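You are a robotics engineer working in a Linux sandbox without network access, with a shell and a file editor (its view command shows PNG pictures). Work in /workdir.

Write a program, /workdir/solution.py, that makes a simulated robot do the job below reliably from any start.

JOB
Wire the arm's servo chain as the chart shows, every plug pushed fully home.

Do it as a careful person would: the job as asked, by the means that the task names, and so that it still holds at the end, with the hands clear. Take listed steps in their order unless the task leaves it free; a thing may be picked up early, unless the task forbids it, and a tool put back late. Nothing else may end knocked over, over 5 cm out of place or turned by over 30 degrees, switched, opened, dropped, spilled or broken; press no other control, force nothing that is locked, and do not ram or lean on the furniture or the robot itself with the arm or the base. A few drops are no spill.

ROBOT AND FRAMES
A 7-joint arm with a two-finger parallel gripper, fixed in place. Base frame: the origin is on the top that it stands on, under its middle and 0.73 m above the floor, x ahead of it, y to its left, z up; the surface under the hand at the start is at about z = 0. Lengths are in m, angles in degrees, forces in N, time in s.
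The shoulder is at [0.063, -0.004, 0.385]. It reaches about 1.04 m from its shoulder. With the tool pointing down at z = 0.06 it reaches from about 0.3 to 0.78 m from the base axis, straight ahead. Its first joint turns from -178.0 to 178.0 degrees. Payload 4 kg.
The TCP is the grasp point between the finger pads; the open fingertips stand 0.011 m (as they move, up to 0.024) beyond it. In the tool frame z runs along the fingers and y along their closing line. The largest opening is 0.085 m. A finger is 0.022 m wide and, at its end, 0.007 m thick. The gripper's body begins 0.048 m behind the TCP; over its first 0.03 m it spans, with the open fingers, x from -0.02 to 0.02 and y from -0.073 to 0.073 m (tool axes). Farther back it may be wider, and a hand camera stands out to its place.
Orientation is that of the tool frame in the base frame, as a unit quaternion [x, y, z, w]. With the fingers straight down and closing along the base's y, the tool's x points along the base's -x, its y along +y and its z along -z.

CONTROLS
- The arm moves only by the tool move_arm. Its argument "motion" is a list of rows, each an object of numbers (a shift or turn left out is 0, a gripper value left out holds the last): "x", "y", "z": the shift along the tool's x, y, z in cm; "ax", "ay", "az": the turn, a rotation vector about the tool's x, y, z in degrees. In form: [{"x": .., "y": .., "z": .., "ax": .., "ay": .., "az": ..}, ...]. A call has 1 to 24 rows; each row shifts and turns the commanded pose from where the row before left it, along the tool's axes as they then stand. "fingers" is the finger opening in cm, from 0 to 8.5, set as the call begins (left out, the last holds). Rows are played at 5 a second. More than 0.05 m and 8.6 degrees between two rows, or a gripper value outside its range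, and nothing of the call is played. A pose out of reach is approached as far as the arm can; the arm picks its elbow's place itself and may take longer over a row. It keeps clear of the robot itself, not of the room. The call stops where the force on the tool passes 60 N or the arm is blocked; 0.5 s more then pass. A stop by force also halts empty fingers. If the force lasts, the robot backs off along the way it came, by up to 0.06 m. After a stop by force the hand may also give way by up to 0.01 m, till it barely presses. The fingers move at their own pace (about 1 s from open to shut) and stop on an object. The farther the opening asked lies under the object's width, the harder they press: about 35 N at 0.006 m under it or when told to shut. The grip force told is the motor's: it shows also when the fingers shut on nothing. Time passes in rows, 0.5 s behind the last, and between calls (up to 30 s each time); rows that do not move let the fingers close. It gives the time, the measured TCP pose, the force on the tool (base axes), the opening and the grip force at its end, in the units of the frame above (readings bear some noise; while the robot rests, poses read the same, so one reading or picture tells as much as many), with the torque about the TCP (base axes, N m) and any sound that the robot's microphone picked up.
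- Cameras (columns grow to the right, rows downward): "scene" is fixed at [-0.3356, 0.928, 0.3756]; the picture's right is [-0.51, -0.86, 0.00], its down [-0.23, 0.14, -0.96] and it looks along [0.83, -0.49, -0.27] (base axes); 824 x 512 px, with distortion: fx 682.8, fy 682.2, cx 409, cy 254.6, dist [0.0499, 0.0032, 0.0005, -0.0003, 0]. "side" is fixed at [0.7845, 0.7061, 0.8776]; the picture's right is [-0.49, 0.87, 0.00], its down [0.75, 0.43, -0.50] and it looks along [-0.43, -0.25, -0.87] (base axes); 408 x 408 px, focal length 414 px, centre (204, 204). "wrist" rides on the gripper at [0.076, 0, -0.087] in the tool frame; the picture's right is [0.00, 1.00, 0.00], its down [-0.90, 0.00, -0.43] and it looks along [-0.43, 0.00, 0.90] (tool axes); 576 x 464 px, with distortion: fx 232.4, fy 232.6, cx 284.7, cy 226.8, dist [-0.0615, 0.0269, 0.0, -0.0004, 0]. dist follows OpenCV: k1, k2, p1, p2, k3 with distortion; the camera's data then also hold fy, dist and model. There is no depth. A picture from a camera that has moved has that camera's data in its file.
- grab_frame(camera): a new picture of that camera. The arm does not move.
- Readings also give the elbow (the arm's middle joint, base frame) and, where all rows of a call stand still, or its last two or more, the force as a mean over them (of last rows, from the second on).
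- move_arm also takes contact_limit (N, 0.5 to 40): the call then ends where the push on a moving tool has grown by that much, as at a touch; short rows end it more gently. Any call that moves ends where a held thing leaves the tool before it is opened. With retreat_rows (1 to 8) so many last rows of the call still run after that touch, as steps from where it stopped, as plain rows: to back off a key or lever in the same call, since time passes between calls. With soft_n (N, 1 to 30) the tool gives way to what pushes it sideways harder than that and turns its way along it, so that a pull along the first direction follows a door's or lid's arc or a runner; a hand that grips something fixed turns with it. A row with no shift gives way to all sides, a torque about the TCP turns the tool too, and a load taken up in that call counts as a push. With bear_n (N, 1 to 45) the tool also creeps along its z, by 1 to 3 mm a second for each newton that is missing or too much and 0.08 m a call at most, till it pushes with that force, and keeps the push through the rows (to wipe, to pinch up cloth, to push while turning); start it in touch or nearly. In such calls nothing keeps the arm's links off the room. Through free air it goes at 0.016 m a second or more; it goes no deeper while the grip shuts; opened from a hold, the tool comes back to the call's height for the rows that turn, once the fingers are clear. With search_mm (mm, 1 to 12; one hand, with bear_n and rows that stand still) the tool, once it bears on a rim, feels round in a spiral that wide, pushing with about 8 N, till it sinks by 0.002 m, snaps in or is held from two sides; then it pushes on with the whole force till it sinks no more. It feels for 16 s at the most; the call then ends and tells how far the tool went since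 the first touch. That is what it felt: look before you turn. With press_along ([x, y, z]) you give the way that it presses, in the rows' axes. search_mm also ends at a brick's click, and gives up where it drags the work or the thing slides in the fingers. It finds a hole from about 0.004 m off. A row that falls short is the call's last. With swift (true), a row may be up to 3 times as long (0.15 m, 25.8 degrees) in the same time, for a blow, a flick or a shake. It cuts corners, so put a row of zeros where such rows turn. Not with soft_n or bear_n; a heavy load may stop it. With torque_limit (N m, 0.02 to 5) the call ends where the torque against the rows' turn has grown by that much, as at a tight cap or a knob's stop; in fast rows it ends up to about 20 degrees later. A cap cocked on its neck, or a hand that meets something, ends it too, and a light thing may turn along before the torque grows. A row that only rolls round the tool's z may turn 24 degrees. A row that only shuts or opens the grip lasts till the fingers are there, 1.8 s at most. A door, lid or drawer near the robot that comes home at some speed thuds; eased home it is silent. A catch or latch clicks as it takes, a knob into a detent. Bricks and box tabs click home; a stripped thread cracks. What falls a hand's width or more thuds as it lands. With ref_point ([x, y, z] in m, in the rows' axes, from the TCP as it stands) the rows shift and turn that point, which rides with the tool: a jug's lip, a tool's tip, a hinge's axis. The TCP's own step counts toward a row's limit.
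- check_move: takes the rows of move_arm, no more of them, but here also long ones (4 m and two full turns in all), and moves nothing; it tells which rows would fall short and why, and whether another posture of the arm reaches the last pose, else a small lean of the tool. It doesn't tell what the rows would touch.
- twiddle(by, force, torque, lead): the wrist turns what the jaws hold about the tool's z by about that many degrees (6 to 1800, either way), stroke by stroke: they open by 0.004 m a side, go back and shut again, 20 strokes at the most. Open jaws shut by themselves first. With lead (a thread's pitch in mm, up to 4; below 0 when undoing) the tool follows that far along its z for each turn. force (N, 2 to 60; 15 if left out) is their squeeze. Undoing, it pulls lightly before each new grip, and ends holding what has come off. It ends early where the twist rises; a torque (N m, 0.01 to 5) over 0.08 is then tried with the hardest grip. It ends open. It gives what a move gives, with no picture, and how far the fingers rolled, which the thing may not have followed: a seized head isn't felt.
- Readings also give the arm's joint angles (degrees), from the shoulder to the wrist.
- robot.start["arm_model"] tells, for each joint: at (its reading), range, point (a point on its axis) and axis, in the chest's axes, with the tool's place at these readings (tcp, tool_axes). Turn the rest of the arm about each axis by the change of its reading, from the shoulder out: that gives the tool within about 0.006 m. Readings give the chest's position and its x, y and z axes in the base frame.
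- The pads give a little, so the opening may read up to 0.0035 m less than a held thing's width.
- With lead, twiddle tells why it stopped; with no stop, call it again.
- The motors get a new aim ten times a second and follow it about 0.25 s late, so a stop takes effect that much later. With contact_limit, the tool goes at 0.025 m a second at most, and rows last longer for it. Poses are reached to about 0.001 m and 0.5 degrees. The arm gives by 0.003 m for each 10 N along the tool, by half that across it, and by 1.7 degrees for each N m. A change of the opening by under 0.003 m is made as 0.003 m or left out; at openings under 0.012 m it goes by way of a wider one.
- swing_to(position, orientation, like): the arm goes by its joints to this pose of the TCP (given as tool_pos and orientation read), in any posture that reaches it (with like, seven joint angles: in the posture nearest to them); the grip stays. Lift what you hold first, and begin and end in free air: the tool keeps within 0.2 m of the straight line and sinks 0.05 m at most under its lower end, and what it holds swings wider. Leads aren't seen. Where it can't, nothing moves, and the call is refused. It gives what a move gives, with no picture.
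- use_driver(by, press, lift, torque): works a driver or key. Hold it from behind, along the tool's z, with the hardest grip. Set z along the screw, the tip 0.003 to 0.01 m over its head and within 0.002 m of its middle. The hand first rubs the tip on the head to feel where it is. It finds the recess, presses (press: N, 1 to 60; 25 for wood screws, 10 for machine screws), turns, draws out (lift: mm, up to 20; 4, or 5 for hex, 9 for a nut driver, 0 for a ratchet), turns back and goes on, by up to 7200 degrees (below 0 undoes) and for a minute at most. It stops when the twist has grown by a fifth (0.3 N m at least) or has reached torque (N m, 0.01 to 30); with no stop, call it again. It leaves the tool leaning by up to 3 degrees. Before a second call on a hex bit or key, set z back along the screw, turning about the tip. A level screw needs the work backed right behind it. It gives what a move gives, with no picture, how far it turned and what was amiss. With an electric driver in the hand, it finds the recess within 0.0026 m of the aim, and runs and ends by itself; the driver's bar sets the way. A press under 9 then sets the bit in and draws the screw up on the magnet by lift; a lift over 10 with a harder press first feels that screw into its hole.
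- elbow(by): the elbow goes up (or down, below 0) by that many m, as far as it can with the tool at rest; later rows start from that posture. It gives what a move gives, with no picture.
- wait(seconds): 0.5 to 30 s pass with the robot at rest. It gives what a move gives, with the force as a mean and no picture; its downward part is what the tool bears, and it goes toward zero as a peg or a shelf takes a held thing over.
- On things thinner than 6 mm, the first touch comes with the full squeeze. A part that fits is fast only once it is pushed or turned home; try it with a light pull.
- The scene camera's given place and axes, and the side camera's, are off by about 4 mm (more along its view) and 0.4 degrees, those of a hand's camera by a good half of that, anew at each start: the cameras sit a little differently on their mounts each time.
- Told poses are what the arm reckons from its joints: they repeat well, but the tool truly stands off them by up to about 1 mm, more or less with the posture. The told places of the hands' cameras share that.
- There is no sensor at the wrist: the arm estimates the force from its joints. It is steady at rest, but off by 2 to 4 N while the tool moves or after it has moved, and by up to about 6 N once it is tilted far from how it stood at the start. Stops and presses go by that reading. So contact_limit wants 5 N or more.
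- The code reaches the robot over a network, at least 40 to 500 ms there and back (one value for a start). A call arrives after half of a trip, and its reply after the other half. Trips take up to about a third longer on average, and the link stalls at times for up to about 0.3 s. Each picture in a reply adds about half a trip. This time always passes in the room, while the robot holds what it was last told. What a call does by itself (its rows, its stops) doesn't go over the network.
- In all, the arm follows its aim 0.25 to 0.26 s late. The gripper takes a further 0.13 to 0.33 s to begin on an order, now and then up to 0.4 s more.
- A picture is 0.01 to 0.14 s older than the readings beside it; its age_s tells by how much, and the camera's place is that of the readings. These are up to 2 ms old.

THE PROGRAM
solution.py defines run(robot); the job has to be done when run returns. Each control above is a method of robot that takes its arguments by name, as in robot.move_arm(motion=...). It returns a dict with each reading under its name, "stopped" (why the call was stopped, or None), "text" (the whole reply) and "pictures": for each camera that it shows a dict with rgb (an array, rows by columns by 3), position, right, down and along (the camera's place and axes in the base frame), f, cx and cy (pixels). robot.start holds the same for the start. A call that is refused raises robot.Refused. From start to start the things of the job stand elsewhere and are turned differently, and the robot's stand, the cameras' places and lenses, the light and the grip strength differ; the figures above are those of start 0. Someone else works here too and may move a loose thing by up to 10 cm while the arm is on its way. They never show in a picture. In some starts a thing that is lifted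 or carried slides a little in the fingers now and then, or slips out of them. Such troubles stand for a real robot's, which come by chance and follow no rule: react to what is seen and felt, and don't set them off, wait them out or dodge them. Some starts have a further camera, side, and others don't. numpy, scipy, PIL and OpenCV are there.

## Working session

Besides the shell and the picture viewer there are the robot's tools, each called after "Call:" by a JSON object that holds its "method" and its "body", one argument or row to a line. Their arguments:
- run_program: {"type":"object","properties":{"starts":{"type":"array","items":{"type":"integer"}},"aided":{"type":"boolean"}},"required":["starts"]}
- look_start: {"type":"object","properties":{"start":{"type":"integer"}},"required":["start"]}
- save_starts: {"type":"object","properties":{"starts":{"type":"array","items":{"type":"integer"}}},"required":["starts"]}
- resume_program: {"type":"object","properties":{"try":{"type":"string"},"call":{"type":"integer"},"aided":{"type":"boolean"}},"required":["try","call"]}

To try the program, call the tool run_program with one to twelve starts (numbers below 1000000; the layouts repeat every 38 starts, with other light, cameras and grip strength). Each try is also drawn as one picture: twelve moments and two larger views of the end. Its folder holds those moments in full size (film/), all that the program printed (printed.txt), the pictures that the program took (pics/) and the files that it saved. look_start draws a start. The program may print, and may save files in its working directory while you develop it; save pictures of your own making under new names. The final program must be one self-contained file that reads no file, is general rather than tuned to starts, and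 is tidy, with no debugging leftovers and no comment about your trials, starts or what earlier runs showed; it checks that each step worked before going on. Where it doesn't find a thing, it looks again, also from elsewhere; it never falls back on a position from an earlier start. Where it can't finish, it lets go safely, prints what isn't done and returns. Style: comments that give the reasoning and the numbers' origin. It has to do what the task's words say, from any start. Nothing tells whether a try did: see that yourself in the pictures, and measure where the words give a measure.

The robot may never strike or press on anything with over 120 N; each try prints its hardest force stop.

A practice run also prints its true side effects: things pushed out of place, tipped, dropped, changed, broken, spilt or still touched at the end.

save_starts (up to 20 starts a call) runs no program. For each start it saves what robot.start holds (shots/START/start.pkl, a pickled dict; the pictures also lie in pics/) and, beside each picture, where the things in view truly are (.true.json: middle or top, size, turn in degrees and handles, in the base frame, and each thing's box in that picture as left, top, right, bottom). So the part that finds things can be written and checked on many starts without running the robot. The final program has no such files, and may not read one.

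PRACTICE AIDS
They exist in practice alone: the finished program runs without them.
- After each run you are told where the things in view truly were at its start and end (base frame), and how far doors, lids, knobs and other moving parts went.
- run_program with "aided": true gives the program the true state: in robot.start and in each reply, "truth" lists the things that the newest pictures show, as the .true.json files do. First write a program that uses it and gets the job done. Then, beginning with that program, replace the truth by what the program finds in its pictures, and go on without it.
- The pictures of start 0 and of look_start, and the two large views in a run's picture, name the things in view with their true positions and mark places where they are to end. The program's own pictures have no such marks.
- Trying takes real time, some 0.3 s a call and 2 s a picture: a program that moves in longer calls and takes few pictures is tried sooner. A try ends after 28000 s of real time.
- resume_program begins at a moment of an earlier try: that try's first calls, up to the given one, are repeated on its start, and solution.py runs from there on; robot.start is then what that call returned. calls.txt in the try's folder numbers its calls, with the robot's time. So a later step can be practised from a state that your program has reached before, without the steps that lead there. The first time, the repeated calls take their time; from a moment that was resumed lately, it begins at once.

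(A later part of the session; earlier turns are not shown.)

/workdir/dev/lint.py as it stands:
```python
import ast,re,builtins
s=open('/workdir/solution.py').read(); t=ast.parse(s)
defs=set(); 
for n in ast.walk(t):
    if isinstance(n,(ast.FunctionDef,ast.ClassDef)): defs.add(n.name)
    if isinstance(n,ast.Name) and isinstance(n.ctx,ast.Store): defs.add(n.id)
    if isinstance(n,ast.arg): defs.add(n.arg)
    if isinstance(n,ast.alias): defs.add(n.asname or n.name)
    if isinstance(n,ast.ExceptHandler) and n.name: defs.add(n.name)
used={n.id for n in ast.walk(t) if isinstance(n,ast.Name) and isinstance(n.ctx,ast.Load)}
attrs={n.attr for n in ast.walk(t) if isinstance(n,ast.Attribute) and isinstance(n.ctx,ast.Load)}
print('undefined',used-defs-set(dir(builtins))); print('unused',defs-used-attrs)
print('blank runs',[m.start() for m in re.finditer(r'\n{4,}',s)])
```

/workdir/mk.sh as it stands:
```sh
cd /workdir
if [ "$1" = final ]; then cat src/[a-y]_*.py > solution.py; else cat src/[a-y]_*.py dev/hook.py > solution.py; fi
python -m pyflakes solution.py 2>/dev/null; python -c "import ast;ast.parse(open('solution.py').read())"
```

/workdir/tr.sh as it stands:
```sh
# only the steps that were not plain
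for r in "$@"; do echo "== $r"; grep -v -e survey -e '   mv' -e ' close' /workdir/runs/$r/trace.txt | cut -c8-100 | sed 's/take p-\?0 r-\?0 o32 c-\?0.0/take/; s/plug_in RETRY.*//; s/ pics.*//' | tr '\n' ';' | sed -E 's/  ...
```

```bash
cd /workdir && cat src/f_*.py
```

```text
# ---------------------------------------------------------------------------- planning

# Plans are ranked by costs that stand for risk: 0 for a square grasp in the open, about 1
# for one that may well fail, and infinite for one that would hit something.

FINGERTIP = 0.0235  # beyond the TCP, at the openings used here
# The hand's outline at heights above the fingertips: its half width across the closing
# line, and how far it stands out beyond a pad along that line.
HAND_HEIGHTS = np.array([0.0, 0.025, 0.037, 0.044, 0.050, 0.070, 0.087])
HAND_ACROSS = np.array([0.011, 0.011, 0.0135, 0.0135, 0.0195, 0.0195, 0.0375])
HAND_BEYOND = np.array([0.007, 0.010, 0.016, 0.025, 0.033, 0.045, 0.050])
RAIL_EDGES = np.vstack([grid([x], np.arange(-0.05, 0.58, 0.004), [z]) for x, z in
                        ((RAIL_FRONT, 0.008), (0.0, 0.03), (0.0, 0.052), (0.0, MODULE_TOP))])
PLUG_WIDTH = 2 * BODY_HALF[1]
ROOMY = PLUG_WIDTH + 0.016  # the opening for a plug in the open


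@dataclass
class Grasp:
    pose: np.ndarray
    opening: float
    width: float  # of what the pads close on
    cost: float
    entry: np.ndarray = None  # from the pose to where the open jaws come down

    @property
    def way_in(self):
        """Down beside the thing, level till over it, and down round it."""
        return [shifted(self.pose, self.entry), shifted(self.pose, self.entry[2] * UP), self.pose]


NO_GRASP = Grasp(None, 0.0, 0.0, np.inf)


def by_cost(choice):
    return choice.cost


def hand_pose(point, yaw, pitch, roll, opening):
    """The tool pose with the fingertips round a point, and their corners just off the bench."""
    pose = np.array([*point, yaw, pitch, roll])
    dip = HAND_ACROSS[0] * abs(np.sin(pitch)) + (opening / 2 + HAND_BEYOND[0]) * abs(np.sin(roll))
    # 2.5 mm under a plug's axis the tips hold it well and still pass over cables on the bench.
    pose[2] = max(point[2] - 0.0025, dip + 0.0005)
    return shifted(pose, -FINGERTIP * tool_axes(pose)[:, 2])


def fingertips(pose):
    return pose[:3] + FINGERTIP * tool_axes(pose)[:, 2]


def plug_points(plug):
    """Points on a plug's upper edges, from its nose to the stiff start of its cable."""
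    local = np.vstack([grid(spread(0.013, 0.0065), spread(0.008, 0.008), [0.0075]),
                       grid([-0.025, -0.019, 0.019], spread(0.005, 0.005), [0.004]),
                       [[0.028, 0.0, 0.0]]])
    return plug.pose[:3] + local @ plug.axes.T


def crowding(gap):
    """The cost of passing something by this gap. Places are seen to 1 or 2 mm."""
    return np.inf if gap < 0.0015 else 100 * max(0.006 - gap, 0)


class Surroundings:
    """What may be in the way of one plug: hard things, and cables that give way."""

    def __init__(self, plugs, leads, *own):
        """Without the `own` plugs and the first 0.12 m of cable behind each."""
        others = [plug_points(plug) for plug in plugs if plug not in own]
        self.hard = np.vstack([RAIL_EDGES] + others)
        self.cables = np.empty((0, 3))
        for lead in leads:
            first, last = (round(0.12 / TRACE_STEP) * (plug in own) for plug in lead.plugs)
            self.cables = np.vstack([self.cables, lead.cable[first:len(lead.cable) - last]])
        # Traced heights are good to about 2 mm; what is that low lies on the bench.
        self.cables[self.cables[:, 2] < 0.0055, 2] = CABLE_RADIUS

    def room_for(self, points):
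        """How far a thing with these points would be from all else, seen from above."""
        things = np.vstack([self.hard, self.cables])
        return distance.cdist(points[:, :2], things[:, :2]).min()

    def cables_along(self, start, end, reach):
        """The points of the cables that come within reach of a line, seen from above."""
        line = np.linspace(start[:2], end[:2], 30)
        return self.cables[distance.cdist(self.cables[:, :2], line).min(axis=1) < reach]

    def hard_gap(self, pose, opening):
        """How far the nearest hard thing above the fingertips is from the hand."""
        x, y, z = ((self.hard - pose[:3]) @ tool_axes(pose)).T
        height = FINGERTIP - z
        beside = np.maximum(np.abs(x) - np.interp(height, HAND_HEIGHTS, HAND_ACROSS),
                            np.abs(y) - opening / 2 - np.interp(height, HAND_HEIGHTS, HAND_BEYOND))
        return beside[height > -0.0005].min(initial=1.0)

    def cable_gap(self, pose, opening, over=-np.inf, under=np.inf, astride=np.inf):
        """The same for the jaws and the cables that are `over` and `under` two heights.

        The flanks above the jaws only nudge a cable aside. Cables higher than `astride`
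        may run between the jaws.
        """
        cables = self.cables[(over < self.cables[:, 2]) & (self.cables[:, 2] < under)]
        x, y, z = ((cables - pose[:3]) @ tool_axes(pose)).T
        outside = np.abs(y) - opening / 2 - HAND_BEYOND[0]
        inside = np.where(cables[:, 2] > astride, opening / 2 - np.abs(y), -np.inf)
        beside = np.max([np.abs(x) - HAND_ACROSS[0], outside, inside], axis=0) - CABLE_RADIUS
        return beside[z - CABLE_RADIUS < FINGERTIP + 0.0005].min(initial=1.0)

    def entered(self, arm, grasp, top, to_shift=False):
        """The grasp with its best entry and whole cost; `top` is the height of the thing.

        Where another cable hangs over the thing, the jaws come down beside that cable and
        push it away with their outsides. For a mere shift they may also go astride it,
        if what they close on is wide enough to leave that cable free.
        """
        pose, opening = grasp.pose, grasp.opening
        cost = grasp.cost + crowding(self.hard_gap(pose, opening))
        if cost == np.inf or not arm.reaches(pose):
            return NO_GRASP
        direct = [crowding(self.cable_gap(pose, opening)),
                  # A cable that is only just off the bench gives way under a fingertip.
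                  0.7 + crowding(self.cable_gap(pose, opening, over=0.010))]
        if to_shift and grasp.width == PLUG_WIDTH:
            direct.append(0.3 + crowding(self.cable_gap(pose, opening, astride=top - 0.002)))
        ways = [(min(direct), np.zeros(3))]
        if min(direct) > 0.3:
            ways += self.side_entries(arm, grasp, top, to_shift)
        extra, entry = min(ways, key=lambda way: way[0])
        return replace(grasp, cost=cost + extra, entry=entry)

    def side_entries(self, arm, grasp, top, to_shift):
        """The cost and the entry of each way to the grasp's pose from beside it."""
        pose, opening = grasp.pose, grasp.opening
        tips = fingertips(pose)[2]
        for angle in range(0, 360, 30):
            # Along the thing the jaws slide low; from elsewhere they pass over it.
            lift = max(top + 0.002 - tips, 0.0) if angle % 180 else 0.0
            not_pushed = crowding(self.cable_gap(pose, opening, under=tips + lift + 0.004))
            if not_pushed == np.inf:
                continue
            # A cable that is pushed far along a plug winds round it when the plug is lifted.
            longest = 0.04 if lift or to_shift else 0.016 if angle else 0.024
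            for length in np.arange(0.008, longest + 0.001, 0.008):
                entry = length * heading(pose[3] + np.radians(angle)) + lift * UP
                there = shifted(pose, entry)
                if self.hard_gap(there, opening) < 0.002 or not arm.reaches(there):
                    break
                landing = crowding(self.cable_gap(there, opening) - 0.001)
                yield 0.15 + 12 * length + not_pushed + landing, entry

    def over_nose(self, plug, moved):
        """How far the plug, so moved, must be drawn back to rise without hooking a cable."""
        x, y, z = ((self.cables - plug.pose[:3] - moved) @ plug.axes).T
        # The nose ends 26 mm before the middle; 6 mm are added all round.
        over = (np.abs(y) < 0.014) & (z > -0.003) & (x > -0.032) & (x < 0.0)
        return (x[over] + 0.036).max(initial=0.0)

    def carry_height(self, start, end):
        """A height for a plug's axis that takes it over all cables between two places."""
        highest = self.cables_along(start, end, 0.045)[:, 2].max(initial=0.0)
        return np.clip(highest + 0.022, SOCKET_Z + 0.004, 0.085)


def home_point(socket):
    """Where the middle of a plug is when it is home in this socket."""
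    return socket_point(socket) + (BODY_HALF[0], 0, 0)


def seated_plug(colour, socket, roll=0.0):
    return Plug(colour, np.array([*home_point(socket), 0, 0, roll]), socket=socket)


def seat_pose(arm, around, plug, hold, socket):
    """The tool pose that has the plug, taken at `hold`, home in a socket; None if there is none.

    The pads centre a plug and square it, but its pitch stays as it was taken.
    """
    in_hand = (plug.pose[:3] - hold[:3]) @ tool_axes(hold) * (1, 0, 1)
    # The red plug's pin is round, so the hand may lean about it to reach farther.
    rolls = sorted(np.radians(spread(24, 3)), key=abs)
    for roll in rolls if plug.colour == "red" else [0.0]:
        pose = np.array([*home_point(socket), 0.0, hold[4] - plug.pose[4], roll])
        pose = shifted(pose, -tool_axes(pose) @ in_hand)
        if arm.reaches(shifted(pose, (0.04, 0, 0))):
            return pose if around.hard_gap(pose, NARROW) > 0.001 else None
    return None


def rocked(seat, pivot, pitch):
    """The seat's pose, pitched about a point."""
    pose = seat + (0, 0, 0, 0, pitch, 0)
    pose[:3] = pivot + tool_axes(pose) @ tool_axes(seat).T @ (seat[:3] - pivot)
    return pose


def plan_pick(arm, around, plug, socket):
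    """The best grasp that takes the plug from where it lies into the socket, or None."""
    grasps = []
    rolls = spread(18, 6) if plug.colour == "red" else [0]  # a keyed plug must lie square
    # The pads sit behind the body's middle, so that they stay clear of the module's face.
    for roll, pitch, along, opening in itertools.product(
            np.radians(rolls), np.radians([0, -6, 6, -12, 12]),
            (0.004, 0.008), (ROOMY, NARROW, PLUG_WIDTH + 0.006)):
        pose = hand_pose(plug.point(along), *(plug.pose[3:] + (0, pitch, roll)), opening)
        # Square on and with the pads on most of the body, the plug stays put under the push.
        shallow = fingertips(pose)[2] - plug.point(along)[2] + 0.0025
        cost = (3 * abs(roll) + abs(pitch) + 400 * shallow + 200 * (along - 0.004)
                + 20 * (ROOMY - opening))
        if opening > PLUG_WIDTH * (1 + abs(roll)) + 0.003:
            grasps.append(Grasp(pose, opening, PLUG_WIDTH, cost))
    best, top = NO_GRASP, plug_points(plug)[:, 2].max()
    for grasp in sorted(grasps, key=by_cost):
        if grasp.cost < best.cost and seat_pose(arm, around, plug, grasp.pose, socket) is not None:
            best = min(best, around.entered(arm, grasp, top), key=by_cost)
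    return None if best is NO_GRASP else best


def cable_place(cable, step, cost):
    """A place to hold a cable by: the point, the cable's yaw and width there, and a cost."""
    tangent = cable[step + 2] - cable[step - 2]
    return cable[step], np.arctan2(tangent[1], tangent[0]), 2 * CABLE_RADIUS, cost


def holds_for_drag(arm, around, places):
    """The best hold at each of these places on a lead that has one, the cheapest first."""
    # Skew, pitch, roll, and the room between the jaws beside the thing.
    styles = grid(np.radians([0, -25, 25]), np.radians([0, -15, 15, -30, 30]),
                  np.radians([0, -8, 8, -15, 15]), [0.009, 0.016, 0.028])
    costs = np.abs(styles - (0, 0, 0, 0.016)) @ (1, 1, 2, 10)
    holds = []
    for point, yaw, width, cost in places:
        best, top = NO_GRASP, point[2] + max(width / 2, 0.005)
        for (skew, pitch, roll, room), extra in zip(styles[np.argsort(costs)], np.sort(costs)):
            if cost + extra < best.cost:
                opening = width + room + 2 * BODY_HALF[0] * abs(skew)
                facing = wrap(2 * (yaw + skew)) / 2  # either way round will do
                pose = hand_pose(point, facing, pitch, roll, opening)
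                grasp = Grasp(pose, opening, width, cost + extra)
                best = min(best, around.entered(arm, grasp, top, to_shift=True), key=by_cost)
        if best is not NO_GRASP:
            holds.append(best)
    return sorted(holds, key=by_cost)


def free_places(arm, around, lead, plug):
    """Ways to lay a plug nearby so that it can be picked, with their costs, the best first."""
    places = []
    cable = lead.cable_from(plug)
    for dx, dy, turn in grid(spread(0.09, 0.015), spread(0.09, 0.015), [0.0, 0.5, 1.0]):
        yaw = plug.pose[3] - turn * np.clip(plug.pose[3], -np.pi / 2, np.pi / 2)
        x, y = plug.pose[:2] + (dx, dy)
        moved = Plug(plug.colour, np.array([x, y, BODY_HALF[2], yaw, 0, 0]))
        slack = CABLE_LENGTH - np.linalg.norm(moved.point(SLEEVE_END) - cable[-1])
        # In front of the rail, clear of seated plugs and short of the bench's edge.
        in_field = 0.055 < x < 0.21 and -0.03 < y < 0.59
        if not in_field or np.hypot(dx, dy) < 0.02 or slack < 0.08:
            continue
        pose = hand_pose(moved.point(0.004), yaw, 0, 0, ROOMY)
        gap = min(around.hard_gap(pose, ROOMY), around.cable_gap(pose, ROOMY),
                  around.room_for(plug_points(moved)))
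        # Dragged through under a cable and carried back over it, the lead would wind round it.
        wound = len(around.cables_along(cable[round(0.08 / TRACE_STEP)], moved.pose, TRACE_STEP))
        effort = 6 * np.hypot(dx, dy) + 0.4 * abs(yaw - plug.pose[3])
        awkward = (0.8 * max(abs(yaw) - 1.4, 0) + 60 * max(0.015 - gap, 0)
                   + 20 * max(arm.overreach(pose) + 0.015, 0) + 0.8 * bool(wound))
        places.append((effort + awkward, moved))
    return sorted(places, key=lambda place: place[0])


def carried_to(hold, plug, moved):
    """Where the tool goes from its hold on a lead to take the plug, level, to another place."""
    held = seen_from(plug.pose[[0, 1, 3]], hold[None, :3])
    yaw = hold[3] + moved.pose[3] - plug.pose[3]
    return np.array([*placed(moved.pose[[0, 1, 3]], held)[0], yaw, *hold[4:]])


def plan_shift(arm, around, lead, plug):
    """A hold, and a pose to drag it to, that leave the plug free to be picked; or None."""
    on_plug = [(plug.point(along), plug.pose[3], PLUG_WIDTH, 5 * abs(along))
               for along in (0.003, -0.008, 0.013)]
    # The farther from the plug the cable is held, the less surely the plug follows.
    on_cable = [cable_place(lead.cable_from(plug), step, 0.3 + 0.05 * step)
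                for step in range(3, 29, 2)]
    places = free_places(arm, around, lead, plug)
    plans = []
    for grasp in holds_for_drag(arm, around, on_plug + on_cable)[:6]:
        for cost, moved in places[:40]:
            end = carried_to(grasp.pose, plug, moved)
            way = np.linspace(grasp.pose, end, 8)
            if (arm.reaches(end) and np.linalg.norm((end - grasp.pose)[:2]) > 0.02
                    and min(around.hard_gap(pose, grasp.width) for pose in way) > 0):
                # A high cable that the hand pushes along springs back over the plug.
                # A low one cannot, and would push the plug back instead.
                touches = [around.cable_gap(pose, grasp.width, under=0.018) < 0 for pose in way[2:]]
                pushed = np.linalg.norm((way[-1] - way[np.argmax(touches + [True]) + 1])[:2])
                plans.append((grasp.cost + cost + 20 * pushed, grasp, end))
    return min(plans, key=lambda plan: plan[0])[1:] if plans else None


def plan_swing(arm, around, lead):
    """The cost, hold and end pose that swing a lead's loop off those it crosses; or None.

    The loop turns about the middle between the plugs, which stay about where they are.
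    """
    def swung(points, angle):
        return lead.middle + (points - lead.middle) @ turn_z(angle).T

    top = len(lead.cable) // 2
    x, y, _ = lead.cable[top] - lead.middle
    whole = np.vstack([lead.cable, *map(plug_points, lead.plugs)])
    swings = []
    for angle in np.radians(spread(50, 5)):
        room = around.room_for(swung(whole, angle))
        if room > 0.008:
            # The loop springs back a little, and its plugs are best taken from straight ahead.
            slant = abs(wrap(np.arctan2(y, x) + angle))
            swings.append((abs(angle) + 40 * max(0.025 - room, 0) + slant ** 2, angle))
    if not swings:
        return None
    cost, angle = min(swings)
    # The lower of two cables would carry the upper one along; they are 4 mm apart in height.
    near = distance.cdist(lead.cable[:, :2], around.cables[:, :2]) < 0.015
    mine, theirs = lead.cable[near.any(axis=1), 2], around.cables[near.any(axis=0), 2]
    cost += 150 * (theirs.mean() - np.maximum(mine, CABLE_RADIUS).mean())
    # Near the top of the loop, but not where that hangs over the bench's edge.
    places = [cable_place(lead.cable, top + step, 0.02 * abs(step))
              for step in range(-14, 15, 2) if lead.cable[top + step, 2] > 0]
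    for grasp in holds_for_drag(arm, around, places):
        end = np.array([*swung(grasp.pose[:3], angle), *(grasp.pose[3:] + (angle, 0, 0))])
        if arm.reaches(end):
            return cost + grasp.cost, grasp, end
    return None


def plan_squaring(arm, around, seat, socket):
    """The tool pose that lays the held plug on a free place before its socket, or None."""
    home = home_point(socket)
    in_hand = (home - seat[:3]) @ tool_axes(seat)
    offsets = grid(np.arange(0.04, 0.13, 0.01), spread(0.08, 0.01))
    for offset in sorted(offsets, key=np.linalg.norm):
        plug = Plug("white", np.array([*(home[:2] + offset), BODY_HALF[2], 0, 0, 0]))
        pose = plug.pose + (0, 0, 0, 0, seat[4], 0)
        pose = shifted(pose, -tool_axes(pose) @ in_hand)
        gap = min(around.room_for(plug_points(plug)) - 0.002, around.hard_gap(pose, PLUG_WIDTH),
                  around.cable_gap(pose, PLUG_WIDTH))
        if gap > 0.003 and arm.reaches(pose):
            return pose
    return None
```

```bash
cd /workdir && sed -n 1,300p src/g_*.py
```

```text
# ---------------------------------------------------------------------------- the job

class Retry(Exception):
    """A step did not work out; the hand is empty, and a new look will tell how to go on."""


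def read_rail(arm, rough, side):
    """Measure the rail from near by and work in its frame; the servos' numbers, or None."""
    arm.use_frame(rough)
    pictures = []
    for along, yaw in zip(np.linspace(0.06, 0.46, 5), side * np.radians([30, -30, 0, 30, -30])):
        # From 0.21 m, half way between above and in front.
        eye = (0, along, SOCKET_Z) + 0.21 * np.sqrt(0.5) * (heading(yaw) + UP)
        arm.move(arm.drawn_in(camera_pose(eye, yaw, np.radians(25))))
        pictures.append(arm.picture())
    measured = measure_rail(pictures, rough)
    if measured is None:
        return None
    arm.use_frame(measured[0])
    arm.mount = measured[1]
    return read_servo_numbers([View(picture, *measured) for picture in pictures])


def locate_rail(arm):
    """Find the rail, looking all round if need be, and return the servos' numbers."""
    views = [View(picture, on_hand=name == "wrist")
             for name, picture in arm.robot.start["pictures"].items()]
    bearing, yaw = np.arctan2(arm.goal[1], arm.goal[0]), arm.goal[3]
    for attempt, swing in enumerate(np.radians([0, 0, 45, -45, -90, 90])):
        # At 0.33 m the fingers pass over the chart, which is 0.265 m high.
        high = shifted(arm.goal, max(0.33 - arm.goal[2], 0.0) * UP)
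        arm.move(arm.drawn_in(high), fingers=WIDE_OPEN)
        if attempt:
            arm.use_frame(np.zeros(3))
            arm.move(np.array([*(0.5 * heading(bearing + swing) + 0.4 * UP), yaw + swing, 0, 0]))
            views.append(View(arm.picture()))
        guess = find_rail(views, least=0.15)
        if guess is None:
            continue
        # The hand comes down only once a picture of the whole rail from above bears the
        # guess out. There the rail scores 0.6 or more, and the chart 0.15 at the most.
        side = (-1) ** attempt
        arm.use_frame(guess)
        arm.move(arm.drawn_in(camera_pose((0.09, 0.18 + 0.07 * side, 0.41))))
        arm.raise_elbow()
        views.append(View(arm.picture()))
        rough = find_rail(views[-1:], least=0.4)
        numbers = None if rough is None else read_rail(arm, rough, side)
        if numbers is not None:
            return numbers
    raise Trouble("the rail's sockets or the servos' numbers could not be made out")


def connections(numbers):
    """The chart's leads, for servos that stand in this order: name, colour and two sockets."""
    inlet = {number: BUS_SOCKET + 1 + 2 * place for place, number in enumerate(numbers)}
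    chart = [("battery DC to controller DC", "red", DC_SOCKETS),
             ("BUS to 1 IN", "white", (BUS_SOCKET, inlet[1]))]
    for number in (1, 2, 3):
        name = f"{number} OUT to {number + 1} IN"
        chart.append((name, "white", (inlet[number] + 1, inlet[number + 1])))
    return chart


def socket_ends(lead, sockets):
    """Which plug goes to which socket, so that the loop between them is not twisted."""
    steps = np.diff(lead.cable, axis=0)
    angles = np.unwrap(np.arctan2(steps[:, 1], steps[:, 0]))
    # From the first socket along the rail, a loop turns left by half a turn.
    # Where the cable is nearly straight, the plugs' places along the rail decide.
    leftwards = angles[-1] - angles[0] + 3 * (lead.plugs[1].pose[1] - lead.plugs[0].pose[1])
    return list(zip(lead.plugs, sorted(sockets, reverse=bool(leftwards < 0))))


def left_behind(mate, socket):
    """How a plug will lie once the other end of its lead is in this socket.

    It slides a little towards the rail and turns its tail to the top of the loop, which
    is about half a cable's length out.
    """
    x, y = 0.85 * mate.pose[0], mate.pose[1]
    yaw = np.arctan2(0.6 * (SOCKET_Y[socket] - y), max(0.17 - x, 0.01))
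    return Plug(mate.colour, np.array([x, y, BODY_HALF[2], yaw, 0, 0]))


@dataclass
class Seat:
    """A plug that has snapped into its socket."""
    plug: Plug
    hold: np.ndarray  # the tool's pose that pushed it home
    gap: float = 0.0  # by how much it seems to stand out
    undisturbed: bool = True  # no lead was handled since it was last pushed

    @property
    def looks_home(self):
        """Glare adds up to 3.5 mm to the gap; the last of the way is told by feel alone."""
        return self.gap < 0.004


class Job:
    """Looks, decides on one step, does it, and looks again, till the chain is wired."""

    # The hand camera's place and the hand's pitch in degrees: a row straight over the
    # sockets and a row over the bench's edge, so that most places are seen from three sides.
    SURVEY = [(0.05, 0.04, 0.30, -10), (0.24, 0.13, 0.32, -3), (0.05, 0.26, 0.30, -10),
              (0.24, 0.39, 0.32, -3), (0.05, 0.48, 0.30, -10)]
    GUARD = 8  # N: above the force reading's drift, and about what pulls a plug out
    ON_SIDE = 0.01545  # the fingers read 15.9 mm across an upright plug, 15.0 on its side
    OVER_PLUG = 0.017 * UP  # lifts the fingertips from a hold to above a lying plug
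    PATIENCE = 14  # steps in a row that bring no further plug home: four rounds of tries

    def __init__(self, arm, chart):
        self.arm, self.chart = arm, chart
        self.partner = {a: b for _, _, pair in chart for a, b in (pair, pair[::-1])}
        self.seats = {}  # by socket, in the order that they were filled
        self.joined = set()  # sockets that were seen to have one cable with their partner
        self.plugs, self.leads, self.views = [], [], []  # as of the last survey
        self.tries = collections.Counter()  # by socket: all steps taken for it
        self.picks = collections.Counter()  # by socket: picks since its plug was last shifted
        self.swung = set()  # leads whose loop was laid aside, by their place in the row

    # -- looking

    def survey(self):
        """Find all five leads anew; if one is missing, look again from between the places."""
        arm, findings = self.arm, []
        for offset in ((0, 0, 0), (0.05, 0.07, -0.03), (0.02, -0.08, -0.02)):
            views = []
            for *eye, pitch in self.SURVEY if arm.goal[1] < RAIL_MIDDLE else self.SURVEY[::-1]:
                pose = arm.drawn_in(camera_pose(np.add(eye, offset), 0.0, np.radians(pitch)))
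                arm.move(pose, fingers=WIDE_OPEN)
                views.append(arm.look())
            plugs, leads = [], []
            for colour in NOSE:
                evidence = Evidence(views, colour)
                if not findings:
                    self.check_seats(evidence)
                seated = [seat.plug for seat in self.seats.values() if seat.plug.colour == colour]
                count = sum(kind == colour for _, kind, _ in self.chart)
                found, paired = find_leads(evidence, seated, self.leads, count)
                plugs += found
                leads += paired
            missing = len(self.chart) - len(leads) + (self.mismatched(leads) is not None)
            costs = [lead.cost for lead in leads] + [2.5 * UNPAIRED] * missing
            findings.append((sum(costs), plugs, leads, views))
            if max(costs) < 2 * UNPAIRED:
                break
        _, self.plugs, self.leads, self.views = min(findings, key=lambda finding: finding[0])
        self.joined &= set(self.seats)
        for _, _, pair in self.chart:
            if any(lead.sockets == set(pair) for lead in self.leads):
                self.joined.update(pair)

    def check_seats(self, evidence):
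        """Note how far each seated plug stands out, and forget those that have come out."""
        for socket, seat in list(self.seats.items()):
            plug = seat.plug
            if plug.colour == evidence.colour:
                outline = Outline(evidence, plug.pose[:3], 0.0007)
                seat.gap = standing_out(evidence, plug)
                # The contrast is 0.55 to 0.95 with a plug, and about 0 without.
                if outline.contrast(shifted(plug.pose, (seat.gap, 0, 0))) < 0.3:
                    print(f"The plug has come out of socket {socket}.")
                    del self.seats[socket]

    def mismatched(self, leads):
        """The later of two seats that should be joined but hold two different leads, or None."""
        halves = [lead.sockets for lead in leads]
        for socket in reversed(self.seats):
            if {socket} in halves and {self.partner[socket]} in halves:
                return self.seats[socket]
        return None

    def around(self, *own):
        return Surroundings(self.plugs, self.leads, *own)

    def look_closely(self, plug, pose):
        """The plug as two near views show it; the second is from over the grasp's pose."""
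        arm, axes = self.arm, tool_axes(pose)
        over = shifted(pose, -0.085 * axes[:, 2])  # the open fingers stay above the modules
        asides = [shifted(over, side * axes[:, 1] + 0.015 * UP) for side in (-0.06, 0.06)]
        arm.move(arm.drawn_in(min(asides, key=arm.overreach)))
        arm.raise_elbow()
        views = [arm.look()]
        arm.move(arm.drawn_in(over))
        views.append(arm.look())
        near, both = (Outline(Evidence(some, plug.colour), plug.pose[:3], 0.001)
                      for some in (views, views + self.views))
        found = both.plug_near(plug.pose)
        if near.contrast(found.pose) < 0.5 or np.linalg.norm((found.pose - plug.pose)[:2]) > 0.006:
            raise Retry("the plug is no longer where it was seen")
        return found

    # -- handling

    def hover(self, grasp):
        """Go to above a grasp, clear of the modules and the loops."""
        self.arm.move(self.arm.drawn_in(shifted(grasp.pose, 0.12 * UP)))
        self.arm.raise_elbow()

    def take(self, grasp):
        """Close the fingers at the grasp, and check by their opening what they hold."""
        arm, way = self.arm, grasp.way_in
        back = -tool_axes(grasp.pose)[:, 2]
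        arm.move(shifted(way[0], 0.075 * back), fingers=grasp.opening, rest=2)
        landed = arm.move(*way, contact_limit=10)
        if landed:
            arm.grip(0.0)
        # The pads give by up to 3.5 mm, and a cable caught beside the thing adds 4 mm.
        if not landed or not grasp.width - 0.0035 < arm.opening < grasp.width + 0.003:
            way_back = (shifted(pose, self.OVER_PLUG) for pose in (arm.goal, way[0]))
            self.let_go(grasp.opening, *way_back)
            raise Retry("the fingers did not close on the lead alone")

    def expect_plug(self, otherwise):
        """Check that a plug is still between the fingers."""
        if abs(self.arm.opening - PLUG_WIDTH) > 0.003:
            self.let_go(NARROW)
            raise Retry(otherwise)

    def let_go(self, opening, *way_out):
        """Open no wider than needed, go this way, and then leave along the fingers.

        A cable that is bent round a finger clings to it and would tear its plugs out.
        If the hand feels one, it gives way to its pull till the cable falls off.
        """
        arm = self.arm
        arm.grip(opening)
        arm.move(*way_out, contact_limit=self.GUARD)
        low = arm.goal
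        for _ in range(4):
            idle = arm.force
            clear = shifted(low, (low[2] - CLEAR_HEIGHT) * tool_axes(low)[:, 2])
            if arm.move(clear, contact_limit=self.GUARD):
                return
            pull = (arm.force - idle) * (1, 1, 0)
            low = shifted(low, 0.03 * pull / max(np.linalg.norm(pull), 1.0))
            low[[0, 2]] = np.maximum(low[[0, 2]], 0.05)  # off the seated plugs and the bench
            arm.move(low, contact_limit=self.GUARD)
        raise Trouble("the hand is caught in a cable")

    def swing(self, grasp, end):
        """Lift a loop just off the cable under it, and lay it aside."""
        self.hover(grasp)
        self.take(grasp)
        way = (shifted(pose, 0.01 * UP) for pose in (grasp.pose, end))
        self.arm.move(*way, shifted(end, 0.002 * UP), contact_limit=self.GUARD)
        self.let_go(grasp.opening)

    def shift(self, lead, plug):
        """Drag a plug along the bench to where it can be picked."""
        arm, around = self.arm, self.around(plug)
        plan = plan_shift(arm, around, lead, plug)
        if plan is None:
            raise Retry("no way to get at the plug")
        grasp, end = plan
        self.hover(grasp)
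        self.take(grasp)
        way = (shifted(pose, 0.002 * UP) for pose in (grasp.pose, end))
        arm.move(*way, contact_limit=self.GUARD)
        # A plug that its cable turns back may jam between jaws that open only a little.
        wider = [opening for opening in (0.038, 0.048) if around.hard_gap(end, opening) > 0]
        # Back the same way, just over the plug, so that any cable pushed along lies slack again.
        way_back = [shifted(pose, self.OVER_PLUG)
                    for pose in (arm.goal, grasp.pose, grasp.way_in[0])]
        self.let_go(max([grasp.opening] + wider), *way_back)

    def plug_in(self, lead, seen, socket):
        """Take a loose plug to a socket and push it home; if it is hemmed in, only shift it."""
        arm, around = self.arm, self.around(seen)
        # After two failures the same grasp is unlikely to do better.
        grasp = plan_pick(arm, around, seen, socket) if self.picks[socket] < 2 else None
        if grasp is not None:
            self.picks[socket] += 1
            plug = self.look_closely(seen, grasp.pose)
            grasp = plan_pick(arm, around, plug, socket)
        if grasp is None:
            self.picks[socket] = 0
            self.shift(lead, seen)
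            return
        seat = seat_pose(arm, around, plug, grasp.pose, socket)
        self.take(grasp)
        # The plug lies in the hand as the hand really stood, but centred between the pads.
        missed = (arm.pose - grasp.pose)[:3] @ tool_axes(grasp.pose) * (1, 0, 1)
        seat = shifted(seat, tool_axes(seat) @ missed)
        # Out as the jaws came in, but never nose first, and back from under any cable.
        tail = heading(plug.pose[3])
        out = grasp.entry - min(grasp.entry @ tail, 0.0) * tail
        free = shifted(grasp.pose, out + around.over_nose(plug, out) * tail + 0.001 * UP)
        free = arm.drawn_in(free)
        front = shifted(seat, (NOSE[plug.colour] + 0.012, 0, 0))
        rise = around.carry_height(free, front)
        way_out = [grasp.way_in[1], shifted(grasp.pose, out), free,
                   shifted(free, max(rise - plug.pose[2] - out[2], 0) * UP)]
        if plug.colour == "white" and arm.opening < self.ON_SIDE:
            self.turn_over(lead, plug, grasp.pose, way_out)
            raise Retry("the plug lay on its side")
        over_front = shifted(front, (rise - SOCKET_Z) * UP)
```

```bash
cd /workdir && sed -n 301,600p src/g_*.py
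```

```text
        carried = arm.move(*way_out, over_front, front, contact_limit=self.GUARD)
        self.expect_plug("the plug slipped out of the fingers")
        seat = self.push_home(seat, socket, plug.colour, around) if carried else None
        if seat is not None:
            self.seats[socket] = Seat(seated_plug(plug.colour, socket, seat[5]), seat)
            self.let_go(NARROW)
            return
        # Lay it back where it was, to take it afresh.
        above = arm.goal.copy()
        above[2] = max(above[2], way_out[-1][2])
        arm.move(above, way_out[-1], shifted(free, -out[2] * UP), contact_limit=self.GUARD)
        self.let_go(grasp.opening)
        raise Retry("the plug did not go in as it was held" if carried else "the cable was caught")

    def turn_over(self, lead, plug, hold, way_out):
        """Right a held plug that lay on its side, as it does where its loop stands on edge.

        Drawn away from its mate the loop lies flat, and let go just over the bench the
        plug follows it. Which side is its top does not show, so the hand leans by turns.
        """
        arm, mate = self.arm, lead.mate(plug)
        ends = []
        for cost, moved in free_places(arm, self.around(plug), lead, plug):
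            apart = min(np.linalg.norm(moved.pose[:2] - mate.pose[:2]), 0.12)
            ends.append((cost - 15 * apart, carried_to(hold, plug, moved)))
        end = min(ends, key=lambda end: end[0], default=(0.0, hold))[1]
        roll = np.radians(30) * (-1) ** self.tries.total()
        low = arm.drawn_in(hand_pose(fingertips(end) + 0.014 * UP, end[3], end[4], roll, NARROW))
        over = np.array([*low[:2], way_out[-1][2], *low[3:]])
        arm.move(*way_out, over, low, contact_limit=self.GUARD)
        self.let_go(0.04)

    def push_home(self, seat, socket, colour, around):
        """Push the held plug in till it snaps; the pose that did it, or None with it drawn back."""
        arm, nose = self.arm, NOSE[colour]
        tip = socket_point(socket) - (nose, 0, 0)
        # The socket takes a nose that is up to 2 mm off and 4 degrees askew.
        offsets = ((0, 0), (0, 0), (0, 0.003), (0, -0.003), (0.002, 0), (-0.002, 0))
        for attempt, offset in enumerate(offsets):
            if attempt == 1:
                seat = self.square_up(seat, socket, around)
            aim = shifted(seat, (0, *offset))
            before = shifted(aim, (nose + 0.005, 0, 0))
            arm.move(before, step=0.01)
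            aim[1:3] += (arm.goal - arm.pose)[1:3]  # against the cable's pull
            outcome, gap = self.press(aim, nose, rim=nose - 0.0022)
            # A plug that is tilted in the fingers wedges; rocked the right way it slides on.
            for pitch in np.radians([6, -6, 12]):
                if outcome == "stuck":
                    outcome, gap = self.press(rocked(aim, tip, pitch), gap)
            if outcome == "stuck" and nose - gap > 0.008:
                outcome, gap = self.press_afresh(seat, gap)
            if outcome == "home":
                return seat
            arm.move(before, step=0.008)
            if outcome == "slid" or (outcome == "stuck" and attempt):
                break
        return None

    def square_up(self, seat, socket, around):
        """Press the plug flat on the bench, as it may have tilted or slid in the fingers.

        Returns the pose that seats it as it then lies in the hand.
        """
        arm, low = self.arm, plan_squaring(self.arm, around, seat, socket)
        if low is None:
            return seat
        high = shifted(low, (SOCKET_Z + 0.004 - BODY_HALF[2]) * UP)
        arm.move(high, contact_limit=self.GUARD)
        arm.move(low, step=0.01, contact_limit=15)
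        arm.grip(arm.opening - 0.0022)  # a seventh of the full squeeze lets it turn in the pads
        arm.move(shifted(low, -0.0035 * UP), step=0.004, pressing=True)
        arm.grip(0.0)
        seat = shifted(seat, tool_axes(seat) @ tool_axes(low).T @ UP * (arm.pose[2] - low[2]))
        arm.move(high, shifted(seat, (0.03, 0, 0)), step=0.02)
        self.expect_plug("the plug slipped out of the fingers")
        return seat

    def press(self, seat, gap, rim=np.inf):
        """Push ever harder over this gap to the seat and ease off; the outcome and the gap left.

        The plug ends "home", "blocked" with a gap over `rim`, "stuck" inside the socket,
        or it has "slid" back between the pads.
        """
        arm, outcome = self.arm, "stuck"
        idle = arm.force[0]
        goal = shifted(seat, (gap, 0, 0))
        # A plug needs up to 24 N and some friction; from about 30 N on it slides in the pads.
        for wanted in (13, 18, 23, 27, 30):
            # The arm gives 0.7 mm and tips by 0.09 degrees for each N.
            goal[0] -= 0.0007 * max(wanted - (arm.force[0] - idle), 2)
            goal[4] = seat[4] + np.radians(0.09) * wanted * (wanted > 13)
            arm.move(goal.copy(), step=0.004, pressing=True)
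            gap = arm.pose[0] - seat[0]
            if arm.hears("snap"):
                outcome = "home"
            elif arm.force[0] - idle > 13 and gap > rim:
                outcome = "blocked"
            elif gap < -0.003:
                outcome = "slid"
            if outcome != "stuck":
                break
        arm.move(shifted(seat, (gap, 0, 0)), step=0.005, pressing=True)
        return outcome, gap

    def press_afresh(self, seat, gap):
        """Let go of a plug that is in deep enough to stay, hold it anew and press again."""
        arm, gap = self.arm, max(gap, 0.003)
        arm.grip(PLUG_WIDTH + 0.004)
        arm.move(shifted(seat, (gap, 0, 0)), step=0.005)
        arm.grip(0.0)
        self.expect_plug("the plug fell out of the socket")
        return self.press(seat, gap)

    def take_seated(self, seat):
        """Hold a plug that is in its socket."""
        hold = Grasp(shifted(seat.hold, (seat.gap, 0, 0)), NARROW, PLUG_WIDTH, 0.0, np.zeros(3))
        grasp = self.around(seat.plug).entered(self.arm, hold, SOCKET_Z + BODY_HALF[2])
        if grasp.cost == np.inf:
            grasp = hold  # the touch stops the hand if there is no room
        self.hover(grasp)
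        self.take(grasp)

    def push_again(self, seat):
        """Push a plug that may have been drawn out a little; it snaps, or was home already."""
        seat.undisturbed = True
        self.take_seated(seat)
        self.press(seat.hold, seat.gap)
        self.let_go(NARROW)

    def pull_out(self, seat):
        """Draw a plug out of its socket and lay it down in front."""
        self.take_seated(seat)
        out = shifted(self.arm.goal, (0.04, 0, 0))
        self.arm.move(out, step=0.008)
        del self.seats[seat.plug.socket]
        down = shifted(out, (0.02, 0, BODY_HALF[2] + 0.003 - SOCKET_Z))
        self.arm.move(down, contact_limit=self.GUARD)
        self.let_go(NARROW)

    # -- deciding

    def open_ends(self):
        """For each lead that is not wired yet: it, and its loose plugs with their sockets."""
        for lead in self.leads:
            if len(lead.sockets) == 1:
                seated, loose = sorted(lead.plugs, key=lambda plug: plug.socket is None)
                if self.partner[seated.socket] not in self.seats:
                    yield lead, [(loose, self.partner[seated.socket])]
        for colour in NOSE:
            leads = [lead for lead in self.leads
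                     if lead.plugs[0].colour == colour and not lead.sockets]
            pairs = [pair for _, kind, pair in self.chart
                     if kind == colour and self.seats.keys().isdisjoint(pair)]
            # The white leads are all alike, so each goes to the sockets that it lies nearest to.
            ways = np.subtract.outer([sum(plug.pose[1] for plug in lead.plugs) for lead in leads],
                                     [SOCKET_Y[list(pair)].sum() for pair in pairs])
            for i, j in zip(*optimize.linear_sum_assignment(ways ** 2)):
                yield leads[i], socket_ends(leads[i], pairs[j])

    def next_swing(self):
        """A lead drags along what lies on it, so crossed loops are parted before the wiring.

        Returns the hold and the end pose of the next swing, or None. Each lead is swung once.
        """
        plans = []
        for place, lead in enumerate(sorted(self.leads, key=lambda lead: lead.middle[1])):
            others = [other for other in self.leads if other is not lead]
            if not self.seats and place not in self.swung and any(map(lead.crosses, others)):
                plan = plan_swing(self.arm, Surroundings(self.plugs, others, *lead.plugs), lead)
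                if plan is not None and plan[0] < 1.0:
                    plans.append((*plan, place))
        if not plans:
            return None
        _, grasp, end, place = min(plans, key=lambda plan: plan[0])
        self.swung.add(place)
        return grasp, end

    def next_move(self):
        """The lead, plug and socket to go on with.

        The chart says what is joined to what, not when. So a begun lead is finished, and
        of the others one comes first whose loop will not lie over loose plugs. Each plug
        so covered costs 1, and the other costs are weighed against that.
        """
        def effort(around, plug, socket):
            grasp = plan_pick(self.arm, around, plug, socket)
            return 2.0 if grasp is None else min(grasp.cost, 2.0)

        choices = []
        for lead, ends in self.open_ends():
            others = [other for other in self.leads if other is not lead]
            loose = np.array([plug.pose[1] for other in others for plug in other.plugs
                              if plug.socket is None])
            # Of leads that still lie across each other, the one with the shorter way goes first.
            crossed = any(lead.crosses(other) for other in others if not other.sockets)
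            dragging = crossed * max(abs(plug.pose[1] - SOCKET_Y[socket]) for plug, socket in ends)
            for (plug, socket), (mate, last) in zip(ends, ends[::-1]):
                low, high = sorted(SOCKET_Y[[socket, self.partner[socket]]])
                # The jaws need 30 mm beside a plug.
                cost = ramp(np.minimum(loose - low, high - loose), -0.03, 0.01).sum()
                cost += 0.3 * effort(self.around(plug), plug, socket)
                cost += 0.4 * max(self.tries[socket] - 1, 0)  # a shift and a pick are usual
                if mate is plug:
                    cost -= 2.0
                else:
                    # Once the lead is tied, its second plug is hard to shift.
                    plugs = self.plugs + [seated_plug(plug.colour, socket)]
                    then = Surroundings(plugs, self.leads, plug, mate)
                    cost += 0.6 * max(effort(then, second, last)
                                      for second in (mate, left_behind(mate, socket)))
                    # The first plug must not end over the second, nor pass it and twist the loop.
                    apart = (mate.pose[1] - SOCKET_Y[socket]) * np.sign(last - socket)
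                    cost += ramp(apart, 0.055, 0.025) + ramp(apart, 0.0, -0.02) - apart
                    cost += 12 * dragging
                choices.append((cost, lead, plug, socket))
        if not choices:
            raise Retry("a lead was not found")
        return min(choices, key=lambda choice: choice[0])[1:]

    def faults(self):
        """What is not as the chart shows, in words."""
        faults = []
        for name, _, pair in self.chart:
            if not self.seats.keys() >= set(pair):
                faults.append(f"{name} is not plugged in")
            elif not all(self.seats[socket].looks_home for socket in pair):
                faults.append(f"a plug of {name} is not fully home")
            elif not self.joined >= set(pair):
                faults.append(f"the cable of {name} could not be followed from end to end")
        return faults

    def disturbed(self):
        return [seat for _, seat in sorted(self.seats.items()) if not seat.undisturbed]

    def step(self):
        """Mend what has come loose or is wrong, or else see to the next plug."""
        proud = [seat for seat in self.seats.values() if not seat.looks_home]
        wrong = self.mismatched(self.leads)
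        if proud and not proud[0].undisturbed:
            self.push_again(proud[0])
        elif proud or wrong is not None:
            self.pull_out(wrong or proud[0])
        elif (swing := self.next_swing()) is not None:
            self.swing(*swing)
        elif not self.faults():
            # A tug on a cable can draw a plug out by 1 mm, which is too little to be seen.
            for seat in self.disturbed():
                self.push_again(seat)
        else:
            lead, plug, socket = self.next_move()
            for seat in self.seats.values():
                seat.undisturbed = False
            self.tries[socket] += 1
            self.plug_in(lead, plug, socket)

    def work(self):
        most, setbacks = 0, 0
        self.survey()
        while setbacks < self.PATIENCE and (self.faults() or self.disturbed()):
            try:
                self.step()
            except Retry as reason:
                print(f"Looking again: {reason}.")
            self.survey()
            setbacks = 0 if len(self.seats) > most else setbacks + 1
            most = max(most, len(self.seats))


def run(robot):
    arm, job = Arm(robot), None
    try:
        job = Job(arm, connections(locate_rail(arm)))
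        job.work()
    except (Trouble, robot.Refused) as reason:
        print(f"Stopped: {reason}.")
        arm.withdraw()
    faults = job.faults() if job else ["nothing is wired"]
    print(f"Not done: {'; '.join(faults)}." if faults else "The chain is wired, all plugs home.")
```

```bash
cd /workdir && ls runs | tail -14 && sh tr.sh $(ls runs | grep ^033_) 2>&1 | cut -c1-220 | head -170
```

```text
030_start157
030_start159
033_start126
033_start127
033_start130
033_start131
033_start132
033_start133
033_start134
033_start135
033_start137
033_start138
033_start167
033_start191
== 033_start126

3<-(110 283 8|-11); take w16.0; home; re1;
6<-(113 329 8|-56); take w16.0; home; re1;
2<-(33 118 8|41); take p0 r0 o20 c0.5 w2.7; shifted to (60.1 141.4 190.1|41 0 -0);
== 033_start127

8<-(157 517 8|18); take p-6 r0 o32 c0.9 w16.0; home;
9<-(118 570 8|-60); take p15 r0 o32 c0.3 w16.0; shifted to (141.6 529.5 185.0|-60 15 0);
== 033_start130
 take p-30 r0 o20 c0.6 w2.5; SWUNG (277.4 113.8 26.4|-62 -30 0) (278.6 142.3 26.4|-52 -30 0);
1<-(57 29 8|21); take p0 r-12 o26 c1.1 w15.8; home;
0<-(72 -15 8|33); take p6 r-18 o26 c2.5 w17.3; stuck3; home;
== 033_start131
 take p0 r0 o20 c0.1 w3.1; SWUNG (259.2 351.4 24.0|15 0 0) (243.3 312.2 24.0|0 0 0);
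5<-(150 236 8|-9); take p0 r0 o20 c0.6 w2.7; shifted to (195.4 230.7 190.0|-5 -0 0);
== 033_start132

4<-(56 338 8|-10); take p6 r0 o32 c0.6 w16.0 e16,28,12; home;
== 033_start133

== 033_start134
 take p0 r0 o20 c0.0 w1.1; SWUNG (245.3 230.0 26.9|72 0 0) (240.9 200.1 26.9|62 0 0); take p0 r0 o20 c0.1 w2.9; SWUNG (282.1 229.1 27.5|23 0 0) (308.7 281.0 27.5|43 0 0);
4<-(132 285 8|-14); take p0 r0 o22 c0.6 w16.1; home;
2<-(83 103 8|56); take p0 r0 o32 c0.3 w16.1 e16,-0,0; home;
== 033_start135
 take p0 r0 o20 c0.2 w3.2; SWUNG (207.0 41.0 24.0|22 0 0) (208.0 -8.2 24.0|2 0 0); take p0 r0 o20 c0.0 w2.8; SWUNG (257.2 53.6 28.0|77 0 0) (273.2 95.8 28.0|92 0 0);
2<-(108 52 8|58); take w16.0; stuck5; home;
== 033_start137

== 033_start138
 take p0 r0 o20 c0.0 w1.6; SWUNG (277.9 5.6 26.9|61 0 0) (275.8 -38.8 26.9|46 0 0); take p0 r0 o20 c0.0 w2.7; SWUNG (284.0 22.8 28.0|75 0 0) (303.8 63.1 28.0|90 0 0);
2<-(142 63 8|73); take w15.9; stuck4; home;
== 033_start167

0<-(100 25 8|15); take p0 r-18 o32 c2.0 w17.1; stuck1; stuck-2; home;
1<-(61 77 8|-25); take p0 r-12 o32 c0.7 w16.1; home;
== 033_start191
 take p0 r0 o20 c0.3 w2.8; SWUNG (208.3 164.4 28.5|-19 0 0) (233.5 211.6 28.5|6 0 0); take p0 r0 o20 c0.1 w2.8; SWUNG (253.7 175.3 28.5|35 0 0) (255.9 134.3 28.5|20 0 0);
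6<-(124 268 8|-15); take p12 r0 o26 c2.0 w16.1 e24,-0,0; home;
3<-(80 202 8|35); take p0 r0 o20 c0.8 w3.1; shifted to (133.7 239.6 190.1|38 -0 -0);
3<-(140 223 8|36); take p0 r0 o32 c0.7 w16.1; home;
```

```bash
cd /workdir && sh mk.sh final && python dev/lint.py; wc -l solution.py; awk 'length>100' solution.py | wc -l; grep -n -i -E "debug|trial|start [0-9]|run [0-9]|open\(|pickle|truth" solution.py
```

```text
undefined set()
unused {'_', 'run', '__init__'}
blank runs []
1861 solution.py
0
```

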